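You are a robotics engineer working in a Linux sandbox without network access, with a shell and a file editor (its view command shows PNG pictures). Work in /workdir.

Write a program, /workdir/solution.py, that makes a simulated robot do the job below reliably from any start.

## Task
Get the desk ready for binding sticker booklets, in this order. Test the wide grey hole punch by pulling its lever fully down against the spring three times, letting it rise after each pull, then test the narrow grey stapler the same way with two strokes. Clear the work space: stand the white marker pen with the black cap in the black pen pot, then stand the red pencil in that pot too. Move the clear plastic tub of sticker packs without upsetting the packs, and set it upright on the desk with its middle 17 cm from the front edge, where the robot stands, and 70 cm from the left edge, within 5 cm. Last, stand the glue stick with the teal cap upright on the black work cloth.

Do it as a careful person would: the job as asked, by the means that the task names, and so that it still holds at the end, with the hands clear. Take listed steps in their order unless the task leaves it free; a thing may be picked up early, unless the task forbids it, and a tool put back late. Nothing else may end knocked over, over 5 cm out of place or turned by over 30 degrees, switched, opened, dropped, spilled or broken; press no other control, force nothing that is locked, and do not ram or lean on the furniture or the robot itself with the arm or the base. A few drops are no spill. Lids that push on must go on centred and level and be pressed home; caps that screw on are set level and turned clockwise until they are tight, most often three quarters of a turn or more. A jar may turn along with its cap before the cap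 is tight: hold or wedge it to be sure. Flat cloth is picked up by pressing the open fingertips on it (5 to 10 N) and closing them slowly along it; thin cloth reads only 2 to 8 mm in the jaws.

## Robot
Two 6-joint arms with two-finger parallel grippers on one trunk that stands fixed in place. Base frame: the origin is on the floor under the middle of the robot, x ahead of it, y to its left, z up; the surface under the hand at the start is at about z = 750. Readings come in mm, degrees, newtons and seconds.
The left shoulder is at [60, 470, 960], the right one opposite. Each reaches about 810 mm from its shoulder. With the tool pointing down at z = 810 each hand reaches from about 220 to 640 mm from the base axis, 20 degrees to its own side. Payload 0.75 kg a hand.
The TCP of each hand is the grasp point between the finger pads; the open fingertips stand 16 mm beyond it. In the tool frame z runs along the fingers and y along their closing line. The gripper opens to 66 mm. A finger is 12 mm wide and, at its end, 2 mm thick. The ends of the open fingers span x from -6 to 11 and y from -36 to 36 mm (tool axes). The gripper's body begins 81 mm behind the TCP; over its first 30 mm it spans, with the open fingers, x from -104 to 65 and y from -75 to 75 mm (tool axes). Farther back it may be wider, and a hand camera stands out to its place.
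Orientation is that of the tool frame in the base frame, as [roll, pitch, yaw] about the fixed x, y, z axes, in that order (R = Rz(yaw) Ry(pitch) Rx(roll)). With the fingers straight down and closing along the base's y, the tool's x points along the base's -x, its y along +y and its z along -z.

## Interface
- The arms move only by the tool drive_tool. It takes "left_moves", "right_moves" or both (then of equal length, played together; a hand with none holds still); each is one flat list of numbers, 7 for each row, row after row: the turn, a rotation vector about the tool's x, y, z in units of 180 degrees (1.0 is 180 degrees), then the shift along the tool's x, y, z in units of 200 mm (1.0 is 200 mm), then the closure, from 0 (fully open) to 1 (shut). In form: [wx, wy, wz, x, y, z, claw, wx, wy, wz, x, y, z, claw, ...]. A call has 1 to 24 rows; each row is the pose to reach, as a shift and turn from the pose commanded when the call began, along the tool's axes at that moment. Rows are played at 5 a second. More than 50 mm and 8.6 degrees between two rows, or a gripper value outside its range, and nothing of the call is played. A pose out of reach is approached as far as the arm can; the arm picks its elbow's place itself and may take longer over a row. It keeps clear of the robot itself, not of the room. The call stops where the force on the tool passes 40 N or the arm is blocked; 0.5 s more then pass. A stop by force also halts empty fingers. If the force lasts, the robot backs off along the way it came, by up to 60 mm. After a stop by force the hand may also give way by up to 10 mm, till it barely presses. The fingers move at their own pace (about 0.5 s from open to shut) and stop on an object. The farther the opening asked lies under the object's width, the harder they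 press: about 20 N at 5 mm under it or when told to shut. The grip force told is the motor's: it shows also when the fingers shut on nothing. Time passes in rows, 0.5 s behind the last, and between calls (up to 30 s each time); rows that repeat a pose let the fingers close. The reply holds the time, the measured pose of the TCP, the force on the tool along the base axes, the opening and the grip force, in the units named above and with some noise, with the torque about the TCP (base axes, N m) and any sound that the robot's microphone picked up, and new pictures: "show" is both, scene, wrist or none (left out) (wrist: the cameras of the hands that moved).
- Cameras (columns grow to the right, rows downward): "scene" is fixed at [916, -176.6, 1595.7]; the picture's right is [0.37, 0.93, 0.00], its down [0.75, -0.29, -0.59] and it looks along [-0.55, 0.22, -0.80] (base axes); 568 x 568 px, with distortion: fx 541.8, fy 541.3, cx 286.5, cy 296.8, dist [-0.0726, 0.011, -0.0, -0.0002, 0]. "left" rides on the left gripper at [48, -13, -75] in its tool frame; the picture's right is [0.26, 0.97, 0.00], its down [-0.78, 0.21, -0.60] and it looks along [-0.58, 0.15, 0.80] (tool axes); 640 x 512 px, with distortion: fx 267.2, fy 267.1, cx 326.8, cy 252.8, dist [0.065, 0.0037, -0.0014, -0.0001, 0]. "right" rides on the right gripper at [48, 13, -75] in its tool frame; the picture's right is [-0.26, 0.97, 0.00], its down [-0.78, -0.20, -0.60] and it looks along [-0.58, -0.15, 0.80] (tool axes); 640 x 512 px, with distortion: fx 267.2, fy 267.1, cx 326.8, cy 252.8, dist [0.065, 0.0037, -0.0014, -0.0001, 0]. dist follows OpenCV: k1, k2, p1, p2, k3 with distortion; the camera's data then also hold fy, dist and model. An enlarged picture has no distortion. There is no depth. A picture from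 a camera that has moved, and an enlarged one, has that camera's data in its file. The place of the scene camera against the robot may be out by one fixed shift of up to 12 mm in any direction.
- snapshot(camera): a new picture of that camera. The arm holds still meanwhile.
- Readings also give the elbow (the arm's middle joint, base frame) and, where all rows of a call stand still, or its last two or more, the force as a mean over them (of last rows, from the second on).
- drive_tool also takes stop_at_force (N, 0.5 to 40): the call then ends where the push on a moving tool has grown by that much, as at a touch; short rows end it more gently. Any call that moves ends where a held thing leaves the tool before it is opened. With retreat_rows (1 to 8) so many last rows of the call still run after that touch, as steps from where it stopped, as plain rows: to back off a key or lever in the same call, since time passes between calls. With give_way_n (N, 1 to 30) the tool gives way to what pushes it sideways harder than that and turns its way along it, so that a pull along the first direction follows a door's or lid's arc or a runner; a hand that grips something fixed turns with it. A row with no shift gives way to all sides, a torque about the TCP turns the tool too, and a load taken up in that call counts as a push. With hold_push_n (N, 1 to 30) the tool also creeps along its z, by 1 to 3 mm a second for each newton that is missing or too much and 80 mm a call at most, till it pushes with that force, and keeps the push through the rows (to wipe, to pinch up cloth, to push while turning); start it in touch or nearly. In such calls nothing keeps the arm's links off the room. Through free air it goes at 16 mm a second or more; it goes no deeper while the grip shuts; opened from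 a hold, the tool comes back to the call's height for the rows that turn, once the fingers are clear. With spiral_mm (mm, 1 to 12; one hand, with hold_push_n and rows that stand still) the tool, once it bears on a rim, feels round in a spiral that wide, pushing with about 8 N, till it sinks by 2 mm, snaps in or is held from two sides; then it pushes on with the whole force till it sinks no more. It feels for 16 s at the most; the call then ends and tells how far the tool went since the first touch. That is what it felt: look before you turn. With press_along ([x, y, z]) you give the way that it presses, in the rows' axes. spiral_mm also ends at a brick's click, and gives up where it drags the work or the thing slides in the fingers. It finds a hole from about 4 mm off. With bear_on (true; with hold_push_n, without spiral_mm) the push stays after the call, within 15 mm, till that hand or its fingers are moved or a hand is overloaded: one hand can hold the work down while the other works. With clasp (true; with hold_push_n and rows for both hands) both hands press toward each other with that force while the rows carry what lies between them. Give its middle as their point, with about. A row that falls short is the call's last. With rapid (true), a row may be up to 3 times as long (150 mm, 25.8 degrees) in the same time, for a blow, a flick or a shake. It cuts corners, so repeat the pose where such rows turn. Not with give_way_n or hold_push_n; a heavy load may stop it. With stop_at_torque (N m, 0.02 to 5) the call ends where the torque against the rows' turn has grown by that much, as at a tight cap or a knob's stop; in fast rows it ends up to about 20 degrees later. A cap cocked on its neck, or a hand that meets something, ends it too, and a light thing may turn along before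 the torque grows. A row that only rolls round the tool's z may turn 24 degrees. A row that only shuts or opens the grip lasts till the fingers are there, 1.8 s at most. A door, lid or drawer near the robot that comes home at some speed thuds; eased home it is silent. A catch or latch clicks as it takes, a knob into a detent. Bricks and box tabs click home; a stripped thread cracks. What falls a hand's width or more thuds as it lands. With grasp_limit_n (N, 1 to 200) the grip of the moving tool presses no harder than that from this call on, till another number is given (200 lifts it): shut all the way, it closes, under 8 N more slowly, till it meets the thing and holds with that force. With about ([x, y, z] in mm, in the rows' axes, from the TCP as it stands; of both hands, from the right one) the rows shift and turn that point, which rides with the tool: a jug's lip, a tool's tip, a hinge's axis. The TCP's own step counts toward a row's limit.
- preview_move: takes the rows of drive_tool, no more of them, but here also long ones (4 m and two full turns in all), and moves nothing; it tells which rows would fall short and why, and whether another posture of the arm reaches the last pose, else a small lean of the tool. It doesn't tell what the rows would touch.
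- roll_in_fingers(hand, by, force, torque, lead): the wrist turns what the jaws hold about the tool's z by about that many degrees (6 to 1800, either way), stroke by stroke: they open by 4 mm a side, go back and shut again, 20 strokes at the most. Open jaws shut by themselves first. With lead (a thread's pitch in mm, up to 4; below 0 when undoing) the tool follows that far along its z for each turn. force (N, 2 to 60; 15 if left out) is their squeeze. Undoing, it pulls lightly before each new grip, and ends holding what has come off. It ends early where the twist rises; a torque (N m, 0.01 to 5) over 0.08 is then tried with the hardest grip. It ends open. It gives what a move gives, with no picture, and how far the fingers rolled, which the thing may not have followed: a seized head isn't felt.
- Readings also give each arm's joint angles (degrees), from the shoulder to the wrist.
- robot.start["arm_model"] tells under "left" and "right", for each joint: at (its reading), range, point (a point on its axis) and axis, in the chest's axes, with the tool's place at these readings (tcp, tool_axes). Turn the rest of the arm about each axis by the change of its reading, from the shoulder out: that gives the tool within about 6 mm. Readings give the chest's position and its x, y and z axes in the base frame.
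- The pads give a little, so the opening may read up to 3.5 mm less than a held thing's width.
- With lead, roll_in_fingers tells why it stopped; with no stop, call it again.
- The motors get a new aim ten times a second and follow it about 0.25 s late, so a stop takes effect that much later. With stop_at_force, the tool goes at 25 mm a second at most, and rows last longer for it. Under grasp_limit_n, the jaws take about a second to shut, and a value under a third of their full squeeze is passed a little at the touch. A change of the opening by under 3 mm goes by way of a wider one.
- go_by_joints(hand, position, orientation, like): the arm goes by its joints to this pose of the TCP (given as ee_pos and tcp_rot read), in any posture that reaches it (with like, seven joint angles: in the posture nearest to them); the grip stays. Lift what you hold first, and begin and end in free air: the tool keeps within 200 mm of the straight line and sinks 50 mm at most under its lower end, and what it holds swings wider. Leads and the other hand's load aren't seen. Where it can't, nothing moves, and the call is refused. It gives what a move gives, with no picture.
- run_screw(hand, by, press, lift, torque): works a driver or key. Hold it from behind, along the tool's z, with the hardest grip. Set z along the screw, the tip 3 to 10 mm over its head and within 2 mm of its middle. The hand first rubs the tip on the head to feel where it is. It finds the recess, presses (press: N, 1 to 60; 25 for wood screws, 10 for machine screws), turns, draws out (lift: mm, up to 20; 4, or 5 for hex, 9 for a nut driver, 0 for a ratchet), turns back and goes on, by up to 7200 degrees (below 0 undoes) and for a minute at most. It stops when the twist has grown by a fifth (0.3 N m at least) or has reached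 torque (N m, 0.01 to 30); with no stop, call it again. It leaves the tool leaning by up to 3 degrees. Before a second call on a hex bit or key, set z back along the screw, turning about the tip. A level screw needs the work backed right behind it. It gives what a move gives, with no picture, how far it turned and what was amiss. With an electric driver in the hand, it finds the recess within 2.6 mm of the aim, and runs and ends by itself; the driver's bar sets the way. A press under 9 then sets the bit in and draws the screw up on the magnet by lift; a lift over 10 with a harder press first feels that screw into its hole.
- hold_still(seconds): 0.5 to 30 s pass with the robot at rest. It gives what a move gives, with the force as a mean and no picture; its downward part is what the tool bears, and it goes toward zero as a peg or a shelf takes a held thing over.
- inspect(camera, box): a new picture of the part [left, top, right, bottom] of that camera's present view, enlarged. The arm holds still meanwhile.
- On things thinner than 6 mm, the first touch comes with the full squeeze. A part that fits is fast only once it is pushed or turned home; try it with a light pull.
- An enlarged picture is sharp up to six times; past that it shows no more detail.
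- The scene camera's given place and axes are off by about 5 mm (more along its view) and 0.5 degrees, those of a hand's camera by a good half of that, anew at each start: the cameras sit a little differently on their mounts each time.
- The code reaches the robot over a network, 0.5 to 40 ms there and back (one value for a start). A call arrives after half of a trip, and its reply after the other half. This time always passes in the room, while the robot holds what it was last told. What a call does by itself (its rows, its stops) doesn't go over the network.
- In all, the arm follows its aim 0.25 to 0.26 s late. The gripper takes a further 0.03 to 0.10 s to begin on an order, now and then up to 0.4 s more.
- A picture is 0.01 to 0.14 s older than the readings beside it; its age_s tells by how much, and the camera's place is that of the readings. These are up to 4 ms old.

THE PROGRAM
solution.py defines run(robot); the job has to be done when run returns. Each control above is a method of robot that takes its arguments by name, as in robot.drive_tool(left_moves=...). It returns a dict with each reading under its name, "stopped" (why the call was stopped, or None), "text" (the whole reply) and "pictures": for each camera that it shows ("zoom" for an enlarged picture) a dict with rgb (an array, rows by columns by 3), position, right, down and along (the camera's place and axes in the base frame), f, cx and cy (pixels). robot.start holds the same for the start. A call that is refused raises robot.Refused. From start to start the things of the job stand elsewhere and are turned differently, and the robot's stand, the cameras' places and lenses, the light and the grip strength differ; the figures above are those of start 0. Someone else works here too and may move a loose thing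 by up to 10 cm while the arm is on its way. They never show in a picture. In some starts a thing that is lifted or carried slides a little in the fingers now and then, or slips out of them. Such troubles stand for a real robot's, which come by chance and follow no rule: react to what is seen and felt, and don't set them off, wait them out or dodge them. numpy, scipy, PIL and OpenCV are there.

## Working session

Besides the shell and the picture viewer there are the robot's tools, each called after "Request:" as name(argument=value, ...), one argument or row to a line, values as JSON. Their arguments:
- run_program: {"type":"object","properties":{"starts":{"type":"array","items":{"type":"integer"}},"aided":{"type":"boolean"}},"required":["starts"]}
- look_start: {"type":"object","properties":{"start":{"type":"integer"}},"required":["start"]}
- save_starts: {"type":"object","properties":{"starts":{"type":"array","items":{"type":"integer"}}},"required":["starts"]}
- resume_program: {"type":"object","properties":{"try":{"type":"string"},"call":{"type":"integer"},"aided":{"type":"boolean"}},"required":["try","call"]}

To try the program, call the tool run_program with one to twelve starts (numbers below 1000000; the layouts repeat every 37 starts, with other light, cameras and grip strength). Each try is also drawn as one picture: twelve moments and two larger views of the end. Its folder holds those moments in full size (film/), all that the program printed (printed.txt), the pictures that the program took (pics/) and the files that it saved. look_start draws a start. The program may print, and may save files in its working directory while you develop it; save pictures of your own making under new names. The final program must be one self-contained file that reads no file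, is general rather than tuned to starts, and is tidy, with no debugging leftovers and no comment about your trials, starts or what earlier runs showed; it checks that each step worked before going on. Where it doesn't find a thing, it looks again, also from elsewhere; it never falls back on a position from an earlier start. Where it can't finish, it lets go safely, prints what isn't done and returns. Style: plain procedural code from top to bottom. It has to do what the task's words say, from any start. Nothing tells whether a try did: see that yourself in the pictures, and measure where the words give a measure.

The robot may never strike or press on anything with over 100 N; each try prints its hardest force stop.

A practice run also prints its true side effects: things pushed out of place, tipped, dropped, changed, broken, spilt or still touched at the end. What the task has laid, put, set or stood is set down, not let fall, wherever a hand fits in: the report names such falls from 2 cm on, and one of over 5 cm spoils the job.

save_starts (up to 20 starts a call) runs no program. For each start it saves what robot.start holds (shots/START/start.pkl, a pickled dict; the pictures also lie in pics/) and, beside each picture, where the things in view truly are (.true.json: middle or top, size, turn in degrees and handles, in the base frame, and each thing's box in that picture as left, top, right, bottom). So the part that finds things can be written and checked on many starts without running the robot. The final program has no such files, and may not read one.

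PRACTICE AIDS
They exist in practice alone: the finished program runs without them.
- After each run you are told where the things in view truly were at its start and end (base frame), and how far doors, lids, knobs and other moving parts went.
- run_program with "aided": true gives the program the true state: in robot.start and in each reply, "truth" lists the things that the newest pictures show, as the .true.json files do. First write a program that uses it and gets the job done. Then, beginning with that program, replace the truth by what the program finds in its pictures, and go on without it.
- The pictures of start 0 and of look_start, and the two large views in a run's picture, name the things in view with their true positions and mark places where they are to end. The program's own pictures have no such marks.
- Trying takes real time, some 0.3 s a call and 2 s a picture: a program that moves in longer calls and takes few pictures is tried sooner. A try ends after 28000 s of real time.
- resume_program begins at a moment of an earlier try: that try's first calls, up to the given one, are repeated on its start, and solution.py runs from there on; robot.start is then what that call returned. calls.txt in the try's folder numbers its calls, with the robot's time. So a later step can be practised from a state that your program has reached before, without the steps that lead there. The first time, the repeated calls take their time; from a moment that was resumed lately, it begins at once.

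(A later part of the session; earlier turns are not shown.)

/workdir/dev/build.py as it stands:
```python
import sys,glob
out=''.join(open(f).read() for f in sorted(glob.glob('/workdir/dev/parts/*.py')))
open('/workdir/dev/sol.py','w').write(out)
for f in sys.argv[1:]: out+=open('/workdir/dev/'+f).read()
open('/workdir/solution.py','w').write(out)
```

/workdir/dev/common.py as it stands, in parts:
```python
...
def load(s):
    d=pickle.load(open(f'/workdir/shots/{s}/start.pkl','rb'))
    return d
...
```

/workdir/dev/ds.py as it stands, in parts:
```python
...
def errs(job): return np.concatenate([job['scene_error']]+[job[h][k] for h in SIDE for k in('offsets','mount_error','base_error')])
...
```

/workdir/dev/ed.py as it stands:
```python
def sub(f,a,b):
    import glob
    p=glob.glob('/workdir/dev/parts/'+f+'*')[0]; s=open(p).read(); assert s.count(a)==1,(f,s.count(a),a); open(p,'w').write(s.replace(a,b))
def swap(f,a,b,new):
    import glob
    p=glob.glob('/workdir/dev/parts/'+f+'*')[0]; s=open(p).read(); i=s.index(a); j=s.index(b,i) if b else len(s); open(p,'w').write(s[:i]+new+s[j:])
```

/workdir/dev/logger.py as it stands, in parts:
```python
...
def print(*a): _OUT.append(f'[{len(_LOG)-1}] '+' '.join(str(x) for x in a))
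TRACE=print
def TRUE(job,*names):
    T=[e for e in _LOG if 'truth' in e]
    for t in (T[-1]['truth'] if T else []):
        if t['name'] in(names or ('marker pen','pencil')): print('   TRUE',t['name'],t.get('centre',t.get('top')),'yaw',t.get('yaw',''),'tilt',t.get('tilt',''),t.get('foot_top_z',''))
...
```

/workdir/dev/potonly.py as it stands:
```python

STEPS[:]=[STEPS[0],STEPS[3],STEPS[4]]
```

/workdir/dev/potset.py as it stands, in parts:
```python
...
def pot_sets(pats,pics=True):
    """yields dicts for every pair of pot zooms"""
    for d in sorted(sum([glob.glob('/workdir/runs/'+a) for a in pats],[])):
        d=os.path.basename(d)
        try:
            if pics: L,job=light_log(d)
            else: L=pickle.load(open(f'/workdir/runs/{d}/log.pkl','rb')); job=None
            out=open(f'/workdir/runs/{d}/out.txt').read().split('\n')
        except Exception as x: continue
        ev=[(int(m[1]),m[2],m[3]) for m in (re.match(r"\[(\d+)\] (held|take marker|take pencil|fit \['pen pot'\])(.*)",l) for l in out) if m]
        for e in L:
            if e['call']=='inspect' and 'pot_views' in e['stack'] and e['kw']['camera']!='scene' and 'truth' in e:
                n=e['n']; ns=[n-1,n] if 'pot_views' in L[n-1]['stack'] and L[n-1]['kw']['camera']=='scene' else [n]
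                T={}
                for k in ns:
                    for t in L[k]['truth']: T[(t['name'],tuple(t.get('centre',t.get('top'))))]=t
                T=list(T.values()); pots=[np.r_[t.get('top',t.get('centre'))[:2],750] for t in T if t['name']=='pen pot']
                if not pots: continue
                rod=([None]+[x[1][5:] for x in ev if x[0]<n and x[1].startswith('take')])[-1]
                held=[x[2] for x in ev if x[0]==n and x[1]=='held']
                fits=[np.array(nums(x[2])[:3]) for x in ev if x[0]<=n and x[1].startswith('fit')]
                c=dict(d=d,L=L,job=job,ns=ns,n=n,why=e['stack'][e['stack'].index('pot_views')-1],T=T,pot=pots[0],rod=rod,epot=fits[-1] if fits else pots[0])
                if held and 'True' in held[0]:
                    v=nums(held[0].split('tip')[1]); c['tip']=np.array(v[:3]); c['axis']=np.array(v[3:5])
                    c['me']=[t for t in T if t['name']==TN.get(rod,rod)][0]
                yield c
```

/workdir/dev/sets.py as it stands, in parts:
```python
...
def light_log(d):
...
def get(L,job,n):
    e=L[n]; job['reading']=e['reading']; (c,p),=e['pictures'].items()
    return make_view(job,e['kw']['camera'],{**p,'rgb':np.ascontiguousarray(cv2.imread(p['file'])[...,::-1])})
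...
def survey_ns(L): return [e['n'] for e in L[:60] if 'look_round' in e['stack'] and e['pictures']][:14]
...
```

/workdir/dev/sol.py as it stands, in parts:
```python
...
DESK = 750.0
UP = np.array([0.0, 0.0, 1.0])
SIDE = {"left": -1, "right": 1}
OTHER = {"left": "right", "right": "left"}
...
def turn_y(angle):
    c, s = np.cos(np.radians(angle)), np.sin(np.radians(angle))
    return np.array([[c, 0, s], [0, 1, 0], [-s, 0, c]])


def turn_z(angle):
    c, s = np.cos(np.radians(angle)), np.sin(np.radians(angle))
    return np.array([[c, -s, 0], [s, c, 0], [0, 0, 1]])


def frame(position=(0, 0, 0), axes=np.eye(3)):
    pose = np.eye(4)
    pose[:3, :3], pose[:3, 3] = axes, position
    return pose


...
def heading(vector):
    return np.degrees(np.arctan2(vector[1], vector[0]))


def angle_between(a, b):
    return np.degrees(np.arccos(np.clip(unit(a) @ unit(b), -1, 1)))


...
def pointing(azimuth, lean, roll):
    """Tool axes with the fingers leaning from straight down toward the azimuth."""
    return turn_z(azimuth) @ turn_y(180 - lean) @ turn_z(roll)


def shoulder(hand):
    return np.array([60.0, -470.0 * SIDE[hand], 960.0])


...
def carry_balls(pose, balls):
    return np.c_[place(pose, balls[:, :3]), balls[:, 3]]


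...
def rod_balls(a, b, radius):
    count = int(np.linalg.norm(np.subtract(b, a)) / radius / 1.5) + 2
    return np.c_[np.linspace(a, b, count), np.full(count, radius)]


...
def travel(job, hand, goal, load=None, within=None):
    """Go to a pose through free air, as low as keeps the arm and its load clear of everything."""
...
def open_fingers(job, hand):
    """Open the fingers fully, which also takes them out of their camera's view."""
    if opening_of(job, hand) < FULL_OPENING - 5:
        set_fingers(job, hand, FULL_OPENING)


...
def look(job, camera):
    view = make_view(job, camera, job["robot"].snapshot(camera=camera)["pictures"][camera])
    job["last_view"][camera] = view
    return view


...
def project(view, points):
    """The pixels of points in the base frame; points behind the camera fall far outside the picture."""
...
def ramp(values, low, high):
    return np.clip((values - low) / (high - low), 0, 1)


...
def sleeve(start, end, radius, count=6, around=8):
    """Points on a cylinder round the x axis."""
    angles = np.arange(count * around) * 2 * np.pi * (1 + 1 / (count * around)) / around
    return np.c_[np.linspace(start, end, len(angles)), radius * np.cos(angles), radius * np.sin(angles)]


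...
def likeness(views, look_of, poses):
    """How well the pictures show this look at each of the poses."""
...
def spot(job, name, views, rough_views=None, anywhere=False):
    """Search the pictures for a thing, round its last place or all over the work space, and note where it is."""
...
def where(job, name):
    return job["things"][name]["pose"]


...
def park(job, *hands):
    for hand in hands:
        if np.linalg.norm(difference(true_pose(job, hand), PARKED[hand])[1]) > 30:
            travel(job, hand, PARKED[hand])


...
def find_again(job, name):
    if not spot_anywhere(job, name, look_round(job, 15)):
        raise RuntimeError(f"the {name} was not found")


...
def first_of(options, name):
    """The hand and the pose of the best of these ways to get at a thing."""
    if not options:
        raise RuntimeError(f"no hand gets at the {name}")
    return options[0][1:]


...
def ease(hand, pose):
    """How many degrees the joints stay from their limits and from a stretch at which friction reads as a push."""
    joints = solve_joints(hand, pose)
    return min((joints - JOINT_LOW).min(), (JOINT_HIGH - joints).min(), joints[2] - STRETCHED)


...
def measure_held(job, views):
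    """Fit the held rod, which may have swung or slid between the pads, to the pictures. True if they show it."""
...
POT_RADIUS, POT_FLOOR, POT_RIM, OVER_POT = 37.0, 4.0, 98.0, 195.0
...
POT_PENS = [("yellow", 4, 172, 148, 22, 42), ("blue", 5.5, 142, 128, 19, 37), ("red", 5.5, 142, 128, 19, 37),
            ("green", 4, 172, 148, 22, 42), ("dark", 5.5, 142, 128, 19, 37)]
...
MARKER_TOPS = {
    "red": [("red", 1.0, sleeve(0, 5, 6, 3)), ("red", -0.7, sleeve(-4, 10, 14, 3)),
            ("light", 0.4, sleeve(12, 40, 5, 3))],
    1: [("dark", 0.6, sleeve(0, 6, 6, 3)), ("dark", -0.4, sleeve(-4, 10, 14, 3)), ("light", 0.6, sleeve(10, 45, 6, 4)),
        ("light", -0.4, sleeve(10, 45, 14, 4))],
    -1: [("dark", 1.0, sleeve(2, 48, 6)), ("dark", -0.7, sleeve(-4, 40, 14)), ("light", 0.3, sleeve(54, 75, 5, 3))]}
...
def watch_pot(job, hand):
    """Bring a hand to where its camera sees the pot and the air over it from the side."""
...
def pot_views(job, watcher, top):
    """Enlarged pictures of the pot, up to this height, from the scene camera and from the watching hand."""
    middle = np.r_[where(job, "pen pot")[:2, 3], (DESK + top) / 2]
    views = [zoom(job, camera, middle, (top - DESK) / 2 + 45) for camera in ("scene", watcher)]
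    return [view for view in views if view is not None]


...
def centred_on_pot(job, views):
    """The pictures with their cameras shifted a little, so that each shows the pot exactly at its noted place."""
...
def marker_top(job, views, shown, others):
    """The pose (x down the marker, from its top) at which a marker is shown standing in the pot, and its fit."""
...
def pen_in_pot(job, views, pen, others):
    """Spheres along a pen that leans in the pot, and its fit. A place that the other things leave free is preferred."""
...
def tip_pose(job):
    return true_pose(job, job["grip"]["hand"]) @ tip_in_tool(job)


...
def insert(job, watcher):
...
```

```bash
cd /workdir/dev; cat parts/10_geometry.py; sed -n 1,218p parts/50_finding.py
```

```text
"""Get the desk ready for binding sticker booklets.

The arms' readings and the cameras' places are first calibrated against each other by the grain of the desk.
Every thing is then found by fitting a small colour model to the pictures, just before it is handled, and every
step is checked before the next one begins. Lengths are in mm, angles in degrees, poses are 4 x 4 matrices.
"""
from functools import partial
from itertools import product

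import cv2
import numpy as np
from scipy.ndimage import grey_erosion, uniform_filter1d
from scipy.optimize import least_squares
from scipy.spatial.distance import cdist
from scipy.spatial.transform import Rotation

DESK = 750.0
UP = np.array([0.0, 0.0, 1.0])
SIDE = {"left": -1, "right": 1}
OTHER = {"left": "right", "right": "left"}
UPPER_ARM = np.array([60.0, 0.0, 300.0])
FOREARM = 300.0
HAND_LENGTH = 199.6
FULL_OPENING = 66.0
JOINT_LOW = np.array([-120, -95, 8, -168, 10, -169])
JOINT_HIGH = np.array([120, 65, 168, 168, 120, 169])
STRETCHED = 58.0


# ------------------------------------------------------------------------------------------------ geometry

def turn_y(angle):
    c, s = np.cos(np.radians(angle)), np.sin(np.radians(angle))
    return np.array([[c, 0, s], [0, 1, 0], [-s, 0, c]])


def turn_z(angle):
    c, s = np.cos(np.radians(angle)), np.sin(np.radians(angle))
    return np.array([[c, -s, 0], [s, c, 0], [0, 0, 1]])


def frame(position=(0, 0, 0), axes=np.eye(3)):
    pose = np.eye(4)
    pose[:3, :3], pose[:3, 3] = axes, position
    return pose


def twist(six):
    """The pose given by a rotation vector and a shift."""
    return frame(six[3:], cv2.Rodrigues(np.radians(six[:3]))[0])


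def shifted(pose, shift):
    return frame(shift) @ pose


def place(pose, points):
    return np.asarray(points, float) @ pose[:3, :3].T + pose[:3, 3]


def unit(vector):
    return vector / np.maximum(np.linalg.norm(vector, axis=-1, keepdims=True), 1e-9)


def heading(vector):
    return np.degrees(np.arctan2(vector[1], vector[0]))


def angle_between(a, b):
    return np.degrees(np.arccos(np.clip(unit(a) @ unit(b), -1, 1)))


def difference(a, b):
    """The rotation vector and the shift that lead from pose a to pose b, along the axes of a."""
    step = np.linalg.inv(a) @ b
    return Rotation.from_matrix(step[:3, :3]).as_rotvec(degrees=True), step[:3, 3]


def between(a, b, shift_step, turn_step):
    """Evenly spaced poses on the straight way from a (left out) to b."""
    turn, shift = difference(a, b)
    count = int(max(np.linalg.norm(shift) / shift_step, np.linalg.norm(turn) / turn_step)) + 1
    return [a @ twist(np.r_[turn, shift] * k / count) for k in range(1, count + 1)]


def pointing(azimuth, lean, roll):
    """Tool axes with the fingers leaning from straight down toward the azimuth."""
    return turn_z(azimuth) @ turn_y(180 - lean) @ turn_z(roll)


def shoulder(hand):
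    return np.array([60.0, -470.0 * SIDE[hand], 960.0])


def elbow(hand, joints):
    return shoulder(hand) + turn_z(SIDE[hand] * joints[0]) @ turn_y(joints[1]) @ UPPER_ARM


def tool_at(hand, joints):
    side = SIDE[hand]
    forearm = turn_z(side * joints[0]) @ turn_y(joints[1] + joints[2])
    axes = forearm @ turn_z(side * joints[3]) @ turn_y(joints[4]) @ turn_z(side * joints[5])
    return frame(elbow(hand, joints) + FOREARM * forearm[:, 2] + HAND_LENGTH * axes[:, 2], axes)


def solve_joints(hand, pose):
    """The elbow-up joint angles for a tool pose; a pose out of reach gives a stretched arm."""
    side, upper = SIDE[hand], np.linalg.norm(UPPER_ARM)
    wrist = pose[:3, 3] - HAND_LENGTH * pose[:3, 2] - shoulder(hand)
    reach = np.clip(np.linalg.norm(wrist), 20, upper + FOREARM - 1e-6)
    bend = np.degrees(np.arccos((reach ** 2 - upper ** 2 - FOREARM ** 2) / (2 * upper * FOREARM)))
    rise = np.degrees(np.arccos((reach ** 2 + upper ** 2 - FOREARM ** 2) / (2 * upper * reach)))
    pitch = heading([wrist[2], np.hypot(wrist[0], wrist[1])]) - rise
    crank = heading(UPPER_ARM[[2, 0]])
    rest = (turn_z(heading(wrist)) @ turn_y(pitch + bend)).T @ pose[:3, :3]
    return np.array([side * heading(wrist), pitch - crank, bend + crank, side * heading(rest[:2, 2]),
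                     np.degrees(np.arccos(np.clip(rest[2, 2], -1, 1))), side * heading([-rest[2, 0], rest[2, 1]])])


def reach_joints(hand, pose):
    """The joint angles for a pose that lies well within the arm's range, or None."""
    joints = solve_joints(hand, pose)
    usable = (joints > JOINT_LOW).all() and (joints < JOINT_HIGH).all() and joints[2] > 28
    return joints if usable else None


def straight_way(hand, poses, step=20.0):
    """The joint angles along straight lines through the poses, or None where the arm cannot follow them."""
    way = [solve_joints(hand, poses[0])]
    for a, b in zip(poses, poses[1:]):
        for pose in between(a, b, step, step / 4):
            joints = reach_joints(hand, pose)
            if joints is None or np.abs(joints - way[-1]).max() > 30:
                return None
            way.append(joints)
    return way


def joint_way(a, b):
    count = int(np.abs((b - a) / [3, 3, 3, 6, 6, 7]).max()) + 1
    return [a + (b - a) * k / count for k in range(count + 1)]


# ------------------------------------------------------------------------------------------ finding things

WORK_SPACE = (470, 0), (300, 660)


def sleeve(start, end, radius, count=6, around=8):
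    """Points on a cylinder round the x axis."""
    angles = np.arange(count * around) * 2 * np.pi * (1 + 1 / (count * around)) / around
    return np.c_[np.linspace(start, end, len(angles)), radius * np.cos(angles), radius * np.sin(angles)]


def flanks(start, end, radius):
    xs = np.arange(start, end, 4.0)
    return np.c_[xs, np.full(len(xs), radius)]


def outline(length, width, rounding, z, count=48):
    """Points round a level rectangle with these half sides, widened all round by the rounding."""
    angles = np.radians(np.arange(0, 360, 5) + 2.5)
    ways = np.c_[np.cos(angles), np.sin(angles)]
    corners = np.sign(ways) * [length, width] + rounding * ways
    corners = np.r_[corners, corners[:1]]
    along = np.r_[0, np.cumsum(np.linalg.norm(np.diff(corners, axis=0), axis=1))]
    spots = np.linspace(0, along[-1], count, endpoint=False)
    return np.c_[np.interp(spots, along, corners[:, 0]), np.interp(spots, along, corners[:, 1]), np.full(count, z)]


def sloped(points, rise):
    return points + points[:, :1] * rise * UP


def resting(height, yaws):
    return [frame((0, 0, DESK + height), turn_z(yaw)) for yaw in yaws]


def stapler_ends(beyond):
    return sloped(np.array([[x, y, 46] for x in (-71.5 - beyond, 69 + beyond) for y in range(-8, 9, 4)]), 0.1)


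# A look is a list of (colour, weight, points in the thing's own frame). Rods lie along their x axis, and the
# levers rise toward +x. A footprint is the half length, half width, rounding and height of the thing as an obstacle,
# "rests" are its ways of lying on the desk, and "least" is the fit from which on it counts as seen. A rod is gripped
# at its "insets" from either end, with the fingertips "tip_height" over the desk.
KINDS = {
    "hole punch": {
        "look": [("light", 0.8, sloped(outline(39, 47, 4, 52, 40), 0.38)),
                 ("light", 0.2, sloped(outline(15, 22, 6, 56, 12), 0.38)),
                 ("light", -0.8, sloped(outline(47, 55, 5, 52, 40), 0.38)),
                 ("wood", -0.3, outline(42, 47, 6, 6, 32)), ("wood", 0.3, outline(48, 53, 10, 3, 32))],
        "rests": resting(0, range(0, 360, 10)), "footprint": (46, 51, 7, 76), "least": 0.6,
        "handle": (37, 0, 72), "stroke": 18.5},
    "stapler": {
        "look": [("light", 0.5, sloped(outline(59.5, 7, 6, 46, 60), 0.1)), ("light", 0.5, stapler_ends(-3)),
                 ("light", -0.5, sloped(outline(60.5, 7, 15, 46, 60), 0.1)), ("light", -0.5, stapler_ends(3)),
                 ("wood", -0.3, outline(66, 10, 6, 5, 32)), ("wood", 0.3, outline(70, 14, 12, 3, 32))],
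        "rests": resting(0, range(0, 360, 6)), "footprint": (66, 10, 10, 60), "least": 0.55,
        "handle": (40, 0, 58), "stroke": 14.5},
    "marker": {
        "look": [("white", 0.7, sleeve(-15, 58, 5)), ("white", -0.5, sleeve(-15, 58, 14)),
                 ("white", -0.3, np.r_[sleeve(-32, -19, 4, 2), sleeve(62, 75, 4, 2)]),
                 ("dark", 0.45, np.r_[sleeve(-65, -20, 6, 4), sleeve(62, 66, 6, 1)]),
                 ("dark", -0.3, np.r_[sleeve(-65, -20, 14, 4), sleeve(-76, -70, 5, 1), sleeve(70, 76, 5, 1)]),
                 ("dark", -0.2, sleeve(78, 102, 4, 2)), ("wood", -0.5, sleeve(-62, -22, 4, 4))],
        "rests": resting(9, range(0, 360, 6)), "footprint": (60, 0, 10, 19), "least": 0.42,
        "length": 135.0, "radius": 9.0, "insets": {1: 8, -1: 10}, "tip_height": 1.0, "best_lean": 55, "good_grip": 60,
        "pot_lean": 0.0, "flanks": np.r_[flanks(-63, -20, 8.8), flanks(-15, 64, 8.3)],
        "held_look": [("dark", 0.6, np.r_[sleeve(-65, -20, 6, 4), sleeve(62, 66, 6, 1)]),
                      ("dark", -0.3, np.r_[sleeve(-65, -20, 14, 4), sleeve(-80, -72, 5, 1), sleeve(72, 80, 5, 1)]),
                      ("dark", -0.2, np.r_[sleeve(-13, -5, 5, 2), sleeve(48, 56, 5, 2)]),
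                      ("wood", -0.4, sleeve(-15, 58, 5)), ("light", 0.2, sleeve(-15, 58, 5))]},
    "pencil": {
        "look": [("red", 1.0, sleeve(-67, 62, 2)), ("red", -0.6, sleeve(-67, 62, 7)),
                 ("red", -0.3, np.r_[sleeve(-84, -71, 1.5, 2), sleeve(65, 75, 1.5, 2)]),
                 ("wood", -0.15, sleeve(65, 85, 2, 2)), ("wood", 0.15, sleeve(-92, -72, 2, 2))],
        "rests": resting(4, range(0, 360, 3)), "footprint": (82, 0, 5, 9), "least": 0.6,
        "length": 172.0, "radius": 4.0, "insets": {1: 16, -1: 27}, "tip_height": -1.0, "best_lean": 42,
        "good_grip": 33, "pot_lean": 3.5, "flanks": flanks(-67, 62, 3.7)},
    "glue stick": {
        "look": [("teal", 0.7, sleeve(10, 44, 8)), ("teal", -0.4, sleeve(10, 44, 19)),
                 ("teal", -0.2, np.r_[sleeve(-20, -4, 4, 2), sleeve(56, 70, 4, 2)]),
                 ("light", 0.3, sleeve(-46, 0, 8)), ("light", -0.15, sleeve(-46, 0, 19))],
        "rests": [frame((0, 0, DESK + 48.5), turn_y(-90))] + resting(12.5, range(0, 360, 10)),
        "footprint": (37, 0, 13, 26), "least": 0.35,
        "length": 97.0, "radius": 12.5, "insets": {1: 22}, "tip_height": 2.0, "best_lean": 45, "good_grip": 30},
    "pen pot": {
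        "look": [("dark", 0.5, np.r_[outline(0, 0, 36, 4, 24), outline(0, 0, 22, 4, 12)]),
                 ("dark", -0.5, outline(0, 0, 46, 3)), ("wood", -0.3, outline(0, 0, 38, 4)),
                 ("wood", 0.3, outline(0, 0, 46, 3)), ("wood", -0.8, outline(0, 0, 40, 96)),
                 ("wood", 0.8, outline(0, 0, 46, 96))],
        "rests": resting(0, [0]), "footprint": (0, 0, 45, 176), "least": 0.48},
    "tub": {
        "look": [("bright", 1.5, outline(89, 53.5, 19, 65, 80)), ("bright", -0.75, outline(89, 53.5, 25, 65, 80)),
                 ("bright", -0.75, outline(89, 53.5, 13, 65, 80)),
                 ("wood", -0.3, outline(80, 45, 15, 62)), ("wood", 0.3, outline(89, 53.5, 30, 62))],
        "rests": resting(0, range(0, 180, 3)), "footprint": (89, 53.5, 21, 72), "least": 0.35},
    "desk corner": {
        "look": [("wood", 1.0, np.array([[x, -y, 0] for a in range(15, 135, 10) for x, y in ((a, 8), (8, a))])),
                 ("wood", -1.0, np.array([[x, -y, 0] for a in range(-5, 135, 10) for x, y in ((a, -8), (-8, a))]))],
        "rests": resting(0, [0]), "least": 0.72},
}


def likeness(views, look_of, poses):
    """How well the pictures show this look at each of the poses."""
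    total = 0
    for colour, weight, points in look_of:
        placed = np.einsum("nij,kj->nki", poses[:, :3, :3], points) + poses[:, None, :3, 3]
        values, counts = gather(views, colour, placed)
        total = total + weight * values.mean(1) / np.maximum(np.minimum(counts, 1).mean(1), 0.6)
    return total


def sharpness(views, profile, poses):
    """How clearly the colour changes across the outline of a rod, given as rows of x and radius, at each pose."""
    axis, total, count = poses[:, None, :3, 0], 0, 0
    middles = poses[:, None, :3, 3] + profile[:, :1] * axis
    for view in views:
        across = unit(np.cross(axis, middles - view["eye"][:3, 3]))
        for side in (across, -across):
            inner, outer = (project(view, middles + (profile[:, 1:] + step) * side) for step in (-0.9, 0.9))
            change = sample(view["logs"], inner) - sample(view["logs"], outer)
            shown = sample(view["open"], outer)
            total = total + (shown * np.tanh(np.linalg.norm(change, axis=-1) / 0.6)).sum(1)
            count = count + shown.sum(1)
    return total / np.maximum(count, len(profile))


def refine(worth, pose, spread, rounds=7):
    """Move a pose to where it is worth most. The spread is a turn and a shift along the base's axes."""
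    chance, mean, spread = np.random.default_rng(0), np.zeros(6), np.array(spread, float)

    def varied(steps):
        poses = np.tile(pose, (len(steps), 1, 1))
        poses[:, :3, :3] = Rotation.from_rotvec(steps[:, :3], degrees=True).as_matrix() @ pose[:3, :3]
        poses[:, :3, 3] += steps[:, 3:]
        return poses

    for _ in range(rounds):
        steps = mean + spread * chance.standard_normal((60 * np.count_nonzero(spread), 6))
        best = steps[np.argsort(-worth(varied(steps)))[:len(steps) // 9]]
        mean, spread = best.mean(0), 0.75 * best.std(0) + 0.25 * spread
    return varied(mean[None])[0], worth(varied(mean[None]))[0]


def settle_on_desk(views, kind, pose):
    turning = 3.0 if len(kind["rests"]) > 1 and not stands(pose) else 0.0
    return refine(partial(likeness, views, kind["look"]), pose, (0, 0, turning, 4, 4, 0))


def search(views, kind, middle, half):
    """A few rough resting poses, within a rectangle of the desk, at which the pictures may show a thing."""
    step, border = 3.0, 48
    xs, ys = (np.arange(m - h - border * step, m + h + border * step, step) for m, h in zip(middle, half))
    layers, best, rests = {}, -9.0, 0
    for k, rest in enumerate(kind["rests"]):
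        total = np.zeros((len(xs) - 2 * border, len(ys) - 2 * border), np.float32)
        for colour, weight, points in kind["look"]:
            for i, j, level in np.round(place(rest, points) / [step, step, 2 * step]).astype(int):
                if (colour, level) not in layers:
                    layers[colour, level] = gather(views, colour, level_grid(xs, ys, level * 2 * step))[0]
                total += weight / len(points) * layers[colour, level][border + i:i - border or None,
                                                                      border + j:j - border or None]
        best, rests = np.maximum(best, total), np.where(total > best, k, rests)
    found = []
    for _ in range(3):
        i, j = np.unravel_index(best.argmax(), best.shape)
        found.append(shifted(kind["rests"][rests[i, j]], [xs[i + border], ys[j + border], 0]))
        best[max(i - 6, 0):i + 7, max(j - 6, 0):j + 7] = -9
    return found


def best_fit(views, kind, middle, half, rough_views=None, before=None):
    """The resting pose at which the pictures show a thing, or None. A pose near the one before is preferred."""
    def worth(pose, fit):
        if before is None:
            return fit
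        turn, shift = difference(before, pose)
        flipped = np.linalg.norm(turn) > 100 and kind is not KINDS["tub"]
        return fit - 0.08 * (np.linalg.norm(shift) > 12) - 0.12 * flipped

    guesses = search(rough_views or views, kind, middle, half) + ([] if before is None else [before])
    fits = [settle_on_desk(views, kind, pose) for pose in guesses]
    if len(kind["rests"]) > 1:
        pose = max(fits, key=lambda found: found[1])[0]
        fits.append(settle_on_desk(views, kind, frame(pose[:3, 3], turn_z(180) @ pose[:3, :3])))
    pose, fit = max(fits, key=lambda found: worth(*found))
    TRACE("fit", [n for n in KINDS if KINDS[n] is kind], pose[:3, 3], round(heading(pose[:2, 0])), [round(float(f), 2) for _, f in fits])
    return pose if fit > kind["least"] else None


def stands(pose):
    return pose[2, 0] > 0.7


def note(job, name, pose):
    """Remember where a thing rests. The tub's y axis is kept toward the wall that faced the robot at first."""
    kind = KINDS[name]
    if name == "tub":
        pose = pose if pose[:3, 1] @ job["tub_front"] > 0 else pose @ frame(axes=turn_z(180))
        job["tub_front"] = pose[:3, 1]
    *shape, height = (0, 0, kind["radius"], kind["length"]) if stands(pose) else kind["footprint"]
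    job["things"][name] = {"pose": pose, "block": (*pose[:2, 3], heading(pose[:2, 0]), *shape, DESK + height)}


def spot(job, name, views, rough_views=None, anywhere=False):
    """Search the pictures for a thing, round its last place or all over the work space, and note where it is."""
    before = None if anywhere else where(job, name)
    area = WORK_SPACE if anywhere else (before[:2, 3], (125, 125))
    pose = best_fit(views, KINDS[name], *area, rough_views, before)
    if pose is not None:
        note(job, name, pose)
    return pose is not None


def where(job, name):
    return job["things"][name]["pose"]
```

```bash
cd /workdir/dev; cat sets.py | head -60; cat > t83.py <<'E'
from sets import *
import json
for s in range(37):
    f=f'/workdir/shots/{s}/start.pkl'
    if not os.path.exists(f): continue
    st=pickle.load(open(f,'rb')); 
    T=[]
    for j in glob.glob(f'/workdir/shots/{s}/**/*scene*.true.json',recursive=True): 
        T=json.load(open(j)); 
    T=T if isinstance(T,list) else T.get('things',T)
    p=[np.array(t.get('top',t.get('centre'))) for t in T if t['name']=='pen pot']
    if not p: print(s,'no pot'); continue
    p=p[0]; cam=np.array(st['pictures']['scene']['position'])
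    hand=min(SIDE,key=lambda h: np.linalg.norm(shoulder(h)-p)); w=OTHER[hand]
    print(s,p.round(),hand,'scene az %d el %d'%(heading(cam-p),90-angle_between(cam-p,UP)),'watch az %d dist %d'%(heading(shoulder(w)-p),np.linalg.norm((shoulder(w)-p)[:2])),'own %d'%heading(shoulder(hand)-p))
E
python3 t83.py
```

```text
from ds import *
import glob
def light_log(d):
    L=pickle.load(open(f'/workdir/runs/{d}/log.pkl','rb'))
    files={c:sorted(glob.glob(f'/workdir/runs/{d}/pics/*_{c}.png'),key=lambda f:int(os.path.basename(f).split('_')[0])) for c in('left','right','scene','zoom')}
    for e in L:
        if 'left_ee_pos' in e: last=e
        e['reading']=last
        for c,p in e['pictures'].items(): p['file']=files[c].pop(0)
    job=new_job(R0(L[0])); set_errors(job,L[0]['errors'])
    return L,job
def get(L,job,n):
    e=L[n]; job['reading']=e['reading']; (c,p),=e['pictures'].items()
    return make_view(job,e['kw']['camera'],{**p,'rgb':np.ascontiguousarray(cv2.imread(p['file'])[...,::-1])})
TN={'marker':'marker pen','tub':'sticker tub'}
def truth_at(L,n,name):
    for e in L[n::-1]:
        T=e.get('truth',[])
        for t in T:
            if t['name']==TN.get(name,name) and 'centre' in t:
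                if name in('marker','pencil') and t['centre'][2]>770: continue
                c=np.array(t['centre'])
                if name in('stapler','hole punch'):
                    a=[u for u in T if u['name'] in(name+' arm',name+' lever')]
                    if not a: continue
                    h=heading(np.array(a[0]['handles'][0])-a[0]['pivot']); y=t['yaw']+90*round((h-t['yaw'])/90)
                    return [frame((*c[:2],DESK),turn_z(y))]
                if name=='glue stick' and t['tilt']<20: return [frame((*c[:2],DESK+48.5),turn_y(-90))]
                z=KINDS[name]['rests'][-1][2,3]
                return [frame((*c[:2],z),turn_z(t['yaw']+k)) for k in(0,180)]
RUNS=[os.path.basename(d) for p in('017','018','019') for d in sorted(glob.glob(f'/workdir/runs/{p}_*')) if os.path.exists(d+'/log.pkl')]
def survey_ns(L): return [e['n'] for e in L[:60] if 'look_round' in e['stack'] and e['pictures']][:14]
def close_ns(L):
    out=[]
    for e in L[:420]:
        if e['call']=='snapshot' and 'close_views' in e['stack']:
            out.append((e['stack'][-3],[e['n']]+([e['n']+1] if L[e['n']+1]['call']=='inspect' else [])))
    return out
def close_sets(d,L):
    import re
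    fits={}
    for l in open(f'/workdir/runs/{d}/out.txt'):
        m=re.match(r"\[(\d+)\] fit \['(.*?)'\]",l)
        if m: fits.setdefault(int(m[1]),m[2])
    return [(fits[ns[-1]],why,ns) for why,ns in close_ns(L) if ns[-1] in fits]
0 [524. 351. 754.] left scene az -53 el 52 watch az -119 dist 943 own 165
1 [591. 324. 754.] left scene az -58 el 38 watch az -123 dist 955 own 164
2 [524. 505. 754.] left scene az -48 el 44 watch az -115 dist 1079 own -175
3 [584. 277. 754.] left scene az -29 el 61 watch az -125 dist 912 own 159
4 [569. 400. 754.] left scene az -77 el 36 watch az -120 dist 1007 own 172
5 [495. 313. 754.] left scene az 39 el 63 watch az -119 dist 895 own 160
6 [612. 134. 754.] left scene az 23 el 57 watch az -132 dist 818 own 148
7 [572. 466. 754.] left scene az -47 el 40 watch az -118 dist 1066 own 179
8 [514. 420. 754.] left scene az -6 el 67 watch az -117 dist 999 own 173
9 [561. 287. 754.] left scene az -51 el 43 watch az -123 dist 907 own 159
10 [618. 312. 754.] left scene az -87 el 38 watch az -125 dist 960 own 164
11 [550. 254. 754.] left scene az -72 el 39 watch az -124 dist 874 own 156
12 [556. 351. 754.] left scene az -61 el 37 watch az -121 dist 959 own 166
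13 [585. 281. 754.] left scene az 6 el 72 watch az -124 dist 916 own 160
14 [655. 343. 754.] left scene az -81 el 39 watch az -126 dist 1007 own 167
15 no pot
16 [505. 272. 754.] left scene az -80 el 39 watch az -120 dist 865 own 156
17 [618. 369. 754.] left scene az -79 el 34 watch az -123 dist 1007 own 169
18 [673. 359. 754.] left scene az -71 el 48 watch az -126 dist 1031 own 169
19 [626. 352. 754.] left scene az -39 el 67 watch az -124 dist 998 own 168
20 [608. 286. 754.] left scene az -64 el 35 watch az -125 dist 933 own 161
21 [639. 322. 754.] left scene az -44 el 44 watch az -126 dist 981 own 165
22 [585. 340. 754.] left scene az -64 el 44 watch az -122 dist 965 own 166
23 [592. 246. 754.] left scene az -74 el 36 watch az -126 dist 892 own 157
24 [536. 398. 754.] left scene az -71 el 45 watch az -118 dist 989 own 171
25 [543. 359. 754.] left scene az -52 el 49 watch az -120 dist 959 own 167
26 [552. 153. 754.] left scene az 16 el 67 watch az -128 dist 793 own 147
27 [600. 375. 754.] left scene az 10 el 69 watch az -122 dist 1002 own 170
28 no pot
29 [629. 321. 754.] left scene az -68 el 42 watch az -125 dist 974 own 165
30 [574. 302. 754.] left scene az -39 el 39 watch az -123 dist 927 own 161
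31 [614. 359. 754.] left scene az 39 el 71 watch az -123 dist 997 own 168
32 [458. 462. 754.] left scene az -84 el 28 watch az -113 dist 1013 own 178
33 no pot
34 [555. 295. 754.] left scene az -53 el 51 watch az -122 dist 911 own 160
35 [562. 267. 754.] left scene az -35 el 45 watch az -124 dist 891 own 157
36 [614. 283. 754.] left scene az -73 el 43 watch az -126 dist 934 own 161
```

```bash
cd /workdir/dev; cat sh.py; cat > t84.py <<'E'
from potset import *
ims=[]
seen=set()
for c in pot_sets(sys.argv[1:]):
    if c['why']=='study_pot' and c['rod']=='marker' and c['d'] not in seen:
        seen.add(c['d'])
        job,L=c['job'],c['L']; V=[get(L,job,n) for n in c['ns']]; job['things']['pen pot']={'pose':frame(c['epot'])}
        V=centred_on_pot(job,V)
        row=[]
        for v in V:
            u=project(v,c['epot']+[0,0,100]); s=np.linalg.norm(project(v,c['epot']+[0,0,100]+85*v['eye'][:3,0])-u)
            M=np.array([[200/s,0,200-u[0]*200/s],[0,200/s,200-u[1]*200/s]])
            row.append(cv2.warpAffine(v['rgb'],M,(400,400),flags=cv2.INTER_CUBIC))
        ims.append(np.vstack(row))
cv2.imwrite('viz/a.png',np.hstack(ims[:4])[...,::-1])
E
python3 t84.py '047_*'
```

```text
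import sys,glob,cv2,numpy as np
d=sys.argv[1]; ims=[]
for n in sys.argv[2:]:
    f=glob.glob(f'../runs/{d}/pics/{int(n):03d}_*.png')[0]; im=cv2.imread(f); im=cv2.resize(im,(420,420) if im.shape[0]==im.shape[1] else (420,336)); im=np.pad(im,((0,420-im.shape[0]),(0,0),(0,0)))
    cv2.putText(im,n,(4,16),0,0.6,(0,255,255),1); ims.append(im)
while len(ims)%4: ims.append(ims[0]*0)
cv2.imwrite('../viz/a.png',np.vstack([np.hstack(ims[i:i+4]) for i in range(0,len(ims),4)]))
numpy/_core/fromnumeric.py:3860: RuntimeWarning: Mean of empty slice.
  return _methods._mean(a, axis=axis, dtype=dtype,
numpy/_core/_methods.py:136: RuntimeWarning: invalid value encountered in divide
  ret = um.true_divide(
<string>:527: RuntimeWarning: invalid value encountered in cast
```

View /workdir/dev/viz/a.png

```text
The path /workdir/dev/viz/a.png does not exist. Please provide a valid path.
```

```bash
cd /workdir/dev; python3 - <<'E'
s=open('potset.py').read()
s=s.replace("if pics: L,job=light_log(d)\n","if pics:\n                L,job=light_log(d); ns0=survey_ns(L)\n                for k in (0,6,9): get(L,job,ns0[k])\n")
open('potset.py','w').write(s)
E
sed -i "s#'viz/a.png'#'../viz/a.png'#" t84.py; python3 t84.py '047_*'
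```

```text
(no output)
```

View /workdir/viz/a.png

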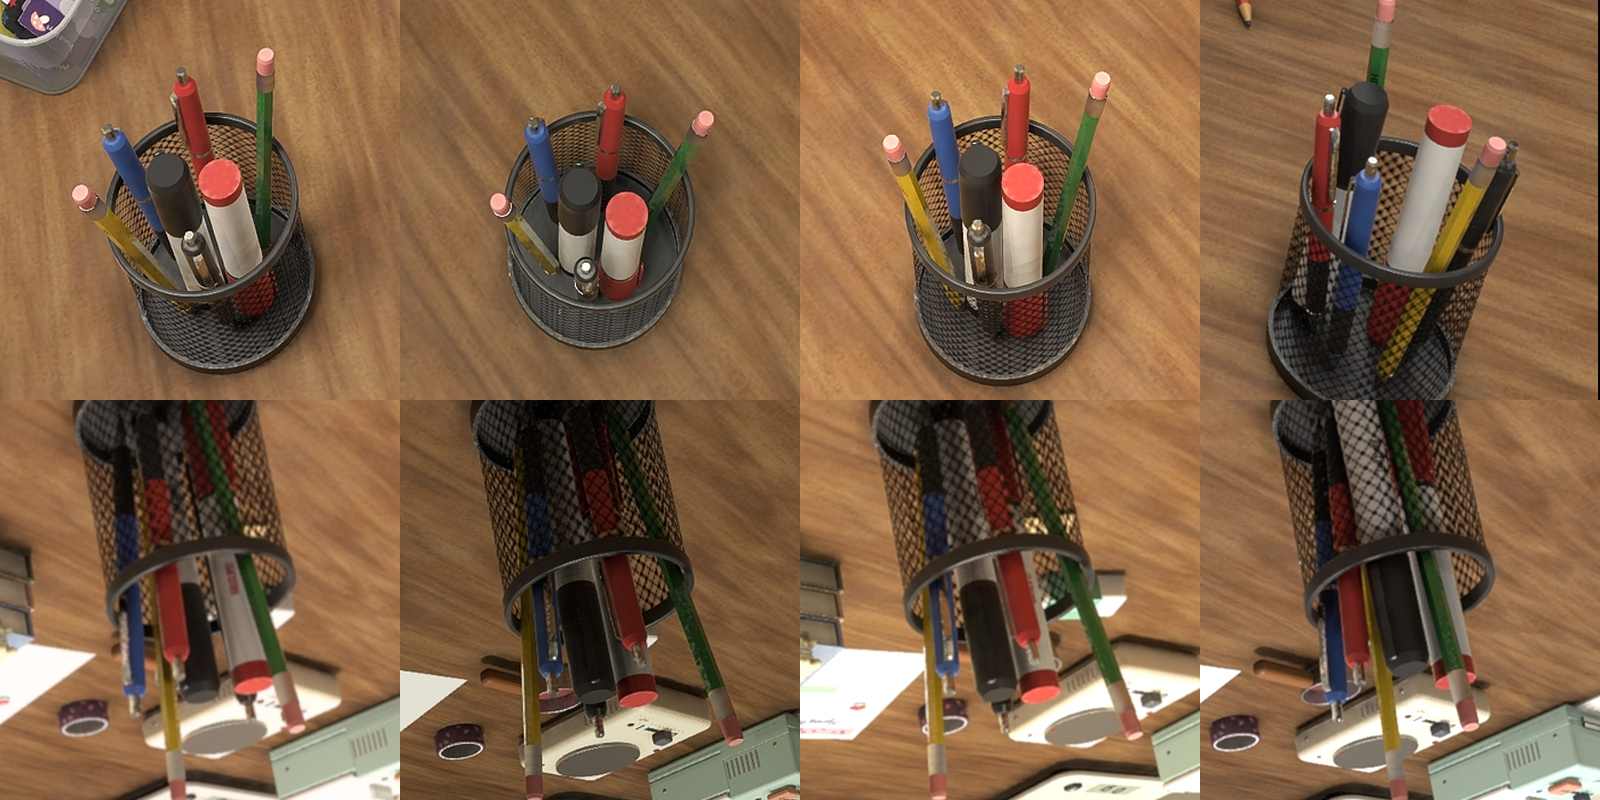

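```bash
cd /workdir/dev; cat > /tmp/e.py <<'E'
from ed import sub,swap
swap('70','def watch_pot','def pot_views','''def watch_pot(job, hand):
    """Bring a hand to where its camera sees the pot and the air over it, crosswise to the scene camera's view."""
    pot, options = where(job, "pen pot")[:3, 3], []
    straight, scene = heading(pot - shoulder(hand)), heading(pot - job["last_view"]["scene"]["eye"][:3, 3])
    for turn, distance in product(range(-20, 31, 5), range(380, 800, 20)):
        pose = frame(pot + turn_z(straight + turn) @ (-distance, 0, 290), pointing(straight + turn, 40, 0))
        if ease(hand, pose) > -4:
            crossing = abs((straight + turn - scene + 90) % 180 - 90)
            options.append((min(crossing, 55) - distance / 15 - abs(turn) / 4, hand, pose))
    travel(job, *first_of(sorted(options, key=lambda option: -option[0]), "pen pot"))
    open_fingers(job, hand)
    look(job, hand)


''')
sub('70','''def novelty(''','''def find_pot(job, watcher, top=DESK + 180):
    """Note where the pot stands and give pictures that are centred on it; None if they do not show it."""
    views = pot_views(job, watcher, top)
    return centred_on_pot(job, views) if spot(job, "pen pot", views) else None


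def novelty(''')
swap('70','def pen_in_pot','def pencil_in_pot','''def pen_in_pot(job, views, pen, taken):
    """Spheres along a pen that leans in the pot, and its fit. An azimuth well away from the taken ones is preferred."""
    (colour, radius, length, end, foot, top), azimuths = pen, np.arange(0, 360, 3)
    leaning = frame((foot, 0, POT_FLOOR), turn_y(np.degrees(np.arcsin((top - foot) / length)) - 90))
    poses = np.array([where(job, "pen pot") @ frame(axes=turn_z(azimuth)) @ leaning for azimuth in azimuths])
    fits = likeness(views, [(colour, 1.0, sleeve(40, end - 2, radius / 2)),
                            (colour, -0.5, sleeve(40, end - 2, 2 * radius)),
                            (colour, 0.3, sleeve(end - 10, end - 2, radius / 2, 2)),
                            (colour, -0.3, sleeve(end + 4, end + 14, radius / 2, 2))], poses)
    apart = np.abs((azimuths[:, None] - np.array(taken) + 180) % 360 - 180).min(1, initial=180)
    best = np.argmax(fits + ramp(apart, 0, 56))
    TRACE("pen", colour, best * 3, round(float(fits[best]), 2))
    return carry_balls(poses[best], rod_balls([0, 0, 0], [length - radius, 0, 0], radius)), fits[best]


def pot_contents(job, views):
    """Spheres along each thing that stands in the pot, measured from the middle of the pot.

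    A pen that does not show clearly is given more room, and the place at which it was last seen is kept as well.
    """
    pot, contents, kept, tops = np.r_[where(job, "pen pot")[:3, 3], 0], {}, {}, []
    markers = {"red marker": partial(likeness, views, MARKER_TOPS["red"])}
    if "marker" in job["potted"]:
        markers["marker"] = partial(novelty, job, "marker", views, MARKER_TOPS[job["held_end"]["marker"]])
    for name, shown in markers.items():
        top, fit = marker_top(job, views, shown, tops)
        TRACE("top", name, top[:3, 3] - pot[:3], top[:3, 0] * 57.3, round(float(fit), 2))
        if fit > 0.15:
            tops.append(top)
            contents[name] = carry_balls(top, rod_balls([7, 0, 0], [126, 0, 0], 9.0)) - pot
    for pen in POT_PENS:
        taken = [heading(balls.mean(0)) for name, balls in contents.items() if name != "marker"]
        name, (balls, fit) = pen[0] + " pen", pen_in_pot(job, views, pen, taken)
        if fit < 0.5 and name in job["contents"]:
            kept[name + " before"] = job["contents"][name]
        contents[name] = balls + [0, 0, 0, 2.0] * (balls[:, 2:3] > DESK + 50) * (fit < 0.5) - pot
    return {**kept, **contents}


def study_pot(job, watcher):
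    """Find the pot and what stands in it, with the other hand out of the way. Gives the pictures."""
    park(job, OTHER[watcher])
    for _ in range(3):
        watch_pot(job, watcher)
        before, views = where(job, "pen pot")[:3, 3], find_pot(job, watcher)
        if views is None:
            find_again(job, "pen pot")
        elif np.linalg.norm(where(job, "pen pot")[:3, 3] - before) < 30:
            job["contents"] = pot_contents(job, views)
            return views
    raise RuntimeError("the pen pot does not stay in its place")


''')
sub('70','''        views = pot_views(job, watcher, DESK + OVER_POT + length)
        if not spot(job, "pen pot", views):
''','''        if tries == 0:
            watch_pot(job, watcher)
        views = find_pot(job, watcher, DESK + OVER_POT + length)
        if views is None:
''')
sub('70','''            job["contents"] = pot_contents(job, pot_views(job, watcher, DESK + 180))
''','''            job["contents"] = pot_contents(job, find_pot(job, watcher) or views)
''')
sub('70','''        astray = measure_held(job, views) and (np.linalg.norm(tip_pose(job)[:3, 3] - goal) > 12
                                               or angle_between(tip_pose(job)[:3, 2], UP) > 12)
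''','''        seen, tip = measure_held(job, centred_on_pot(job, views)), tip_pose(job)
        astray = seen and (np.linalg.norm(tip[:3, 3] - goal) > 12 or angle_between(tip[:3, 2], UP) > 12)
''')
sub('70','''        views = pot_views(job, watcher, DESK + 180)
        if spot(job, "pen pot", views):
            job["contents"]''','''        views = find_pot(job, watcher)
        if views is not None:
            job["contents"]''')
sub('70','''    TRUE(job)
    watch_pot(job, watcher)
    insert(''','''    TRUE(job)
    insert(''')
E
PYTHONPATH=. python3 /tmp/e.py; python3 build.py potonly.py logger.py; cat ds.py | head -20
cat > t82.py <<'E'
from potset import *
import ds
log=[]; ds.TRACE=lambda *a: log.append(a); E=[]
OFF={'yellow':-120,'blue':180,'red':120,'green':60,'dark':-60}
seen={}
for c in pot_sets(sys.argv[1:]):
    if c['why']=='study_pot':
        k=seen[c['d']]=seen.get(c['d'],0)+1
        if k>2 or c['rod']=='pencil': continue
        job,L=c['job'],c['L']; V=[get(L,job,n) for n in c['ns']]; job['things']['pen pot']={'pose':frame(c['epot'])}
        az=lambda names:[heading(np.array(t['centre'])-c['pot']) for t in c['T'] if t['name'] in names and np.linalg.norm((np.array(t['centre'])-c['pot'])[:2])<45]
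        del log[:]; pot_contents(job,centred_on_pot(job,V)); errs=[]
        for a in log:
            if a[0]=='pen':
                A=az(['pencil'] if a[1] in('yellow','green') else ['pen']) or [0]
                errs.append((min([(a[2]-x+180)%360-180 for x in A],key=abs),a[3]))
        E.append([e[0] for e in errs])
        print(c['d'].ljust(14),k,len(az(['pen'])),' '.join('%4d/%.1f'%e for e in errs))
print(np.abs(E).mean(0),np.median(E,0))
E
python3 t82.py '035_*' '037_*' '047_*'
```

```text
from common import *
import time,sys,os
exec(open('/workdir/dev/sol.py').read())
np.set_printoptions(precision=1,suppress=True,linewidth=200)
TRUE=TRACE=lambda *a:None
STARTS=[1,2,5,6,11,18,28,31,32,33]
class R0:
    def __init__(s,e): s.start=e
def all_views(d,errors=None):
    L=runlog(d); job=new_job(R0(L[0]))
    set_errors(job,L[0]['errors'] if errors is None else errors)
    V=[];T={}
    for e in L:
        if 'left_ee_pos' in e: job['reading']=e
        for t in e.get('truth',[]):
            k=t['name']+('' if t.get('tilt',0)<20 else ' up%d'%round(t['foot_top_z'][1]))+(' m' if t['name']=='pen pot' and 'centre' in t else '')
            T.setdefault(k,t)
        for c,p in e['pictures'].items():
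            v=make_view(job,c if c!='zoom' else e['kw']['camera'],p); v['zoom']=c=='zoom'; v['n']=e['n']; V.append(v)
    return job,V,T,L
035_start1004  1 0  138/0.8   81/0.2   18/0.8  -39/0.3 -159/0.5
035_start1004  2 0  138/0.8   81/0.2   18/0.8  -39/0.3 -162/0.2
035_start1005  1 0  -27/0.4  -87/0.4 -153/0.7  153/0.9   30/0.6
035_start1005  2 0  -27/0.4  -87/0.4 -153/0.7  153/0.7   27/0.4
035_start1031  1 3    0/0.8    5/0.2   -3/0.8    0/0.3    0/0.3
035_start1031  2 3    0/0.8    5/0.2    0/0.8    3/0.3   -5/0.1
037_start1004  1 0  138/0.8   78/0.2   18/0.8  -39/0.3 -159/0.5
037_start1004  2 0  138/0.8   81/0.2   21/0.8  -36/0.4 -159/0.3
037_start1005  1 0  -27/0.4  -87/0.4 -153/0.7  153/0.9   30/0.6
037_start1005  2 0  -27/0.4  -87/0.4 -153/0.7  153/0.8   24/0.4
037_start1031  1 3    0/0.8    5/0.2   -3/0.8    0/0.3    0/0.3
037_start1031  2 3    0/0.7    5/0.2   -3/0.8    0/0.3    0/0.3
037_start143   1 3    0/0.8    0/0.2   -6/0.6    0/0.6   -2/0.3
037_start143   2 3    0/0.8    0/0.2   -6/0.6    0/0.6   -5/0.3
047_start1016  1 0   18/0.6  -45/0.6 -102/0.9 -162/0.8   60/0.3
047_start1016  2 0   18/0.6  -42/0.5 -108/0.9 -165/0.8   48/0.6
047_start112   1 0  -21/0.7  -81/0.3 -147/1.0  156/0.4   36/0.1
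047_start112   2 0  -24/0.5  -81/0.3 -141/0.9  156/0.4   24/0.2
047_start117   1 0  -27/0.7  -87/0.6 -150/0.9  153/0.9   30/0.4
047_start117   2 0  -27/0.7  -87/0.6 -150/0.9  153/0.9   27/0.4
047_start133   1 0   30/1.0  -27/0.4  -87/0.8 -150/0.5   84/0.3
047_start133   2 0   30/0.9  -27/0.4  -84/0.8 -147/0.3   84/0.3
047_start28    1 0   72/0.5    9/0.6  -48/0.6 -105/0.9  126/0.8
047_start28    2 0   72/0.7   12/0.5  -51/0.5 -108/0.7  126/0.8
047_start33    1 0  135/1.0   78/0.6   15/0.9  -39/0.6 -159/0.7
047_start33    2 0  135/1.0   78/0.5   15/0.9  -42/0.5 -165/0.5
[48.9 51.8 69.7 88.7 66.7] [  0.5  -0.1 -49.5   0.5  24. ]
```

```bash
cd /workdir/dev; cat > t82.py <<'E'
from potset import *
import ds
log=[]; ds.TRACE=lambda *a: log.append(a); E=[]
seen={}
for c in pot_sets(sys.argv[1:]):
    if c['why']=='study_pot':
        k=seen[c['d']]=seen.get(c['d'],0)+1
        if k>2 or c['rod']=='pencil': continue
        job,L=c['job'],c['L']; V=[get(L,job,n) for n in c['ns']]; job['things']['pen pot']={'pose':frame(c['epot'])}
        del log[:]; C=pot_contents(job,centred_on_pot(job,V))
        print(c['d'].ljust(14),k,[(n[:3],round(heading(b.mean(0))),round(np.hypot(*b.mean(0)[:2]))) for n,b in C.items()])
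        if k==1: print('     ',[(t['name'],round(heading(np.array(t['centre'])-c['pot'])),round(np.linalg.norm((np.array(t['centre'])-c['pot'])[:2]))) for t in c['T'] if 'centre' in t and 3<np.linalg.norm((np.array(t['centre'])-c['pot'])[:2])<45])
E
python3 t82.py  '047_*'
```

```text
047_start1016  1 [('red', 128, 15), ('yel', 18, 32), ('blu', -45, 28), ('red', -102, 28), ('gre', -162, 32), ('dar', 60, 28)]
      []
047_start1016  2 [('red', 124, 16), ('yel', 18, 32), ('blu', -42, 28), ('red', -108, 28), ('gre', -165, 32), ('dar', 48, 28)]
047_start112   1 [('red', 82, 17), ('yel', -21, 32), ('blu', -81, 28), ('red', -147, 28), ('gre', 156, 32), ('dar', 36, 28)]
      []
047_start112   2 [('red', 76, 19), ('yel', -24, 32), ('blu', -81, 28), ('red', -141, 28), ('gre', 156, 32), ('dar', 24, 28)]
047_start117   1 [('red', 76, 18), ('yel', -27, 32), ('blu', -87, 28), ('red', -150, 28), ('gre', 153, 32), ('dar', 30, 28)]
      []
047_start117   2 [('red', 79, 16), ('yel', -27, 32), ('blu', -87, 28), ('red', -150, 28), ('gre', 153, 32), ('dar', 27, 28)]
047_start133   1 [('red', 137, 16), ('yel', 30, 32), ('blu', -27, 28), ('red', -87, 28), ('gre', -150, 32), ('dar', 84, 28)]
      []
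047_start133   2 [('red', 137, 16), ('yel', 30, 32), ('blu', -27, 28), ('red', -84, 28), ('gre', -147, 32), ('dar', 84, 28)]
047_start28    1 [('red', -178, 15), ('yel', 72, 32), ('blu', 9, 28), ('red', -48, 28), ('gre', -105, 32), ('dar', 126, 28)]
      []
047_start28    2 [('red', -179, 16), ('yel', 72, 32), ('blu', 12, 28), ('red', -51, 28), ('gre', -108, 32), ('dar', 126, 28)]
047_start33    1 [('red', -101, 12), ('yel', 135, 32), ('blu', 78, 28), ('red', 15, 28), ('gre', -39, 32), ('dar', -159, 28)]
      []
047_start33    2 [('red', -114, 17), ('yel', 135, 32), ('blu', 78, 28), ('red', 15, 28), ('gre', -42, 32), ('dar', -165, 28)]
```

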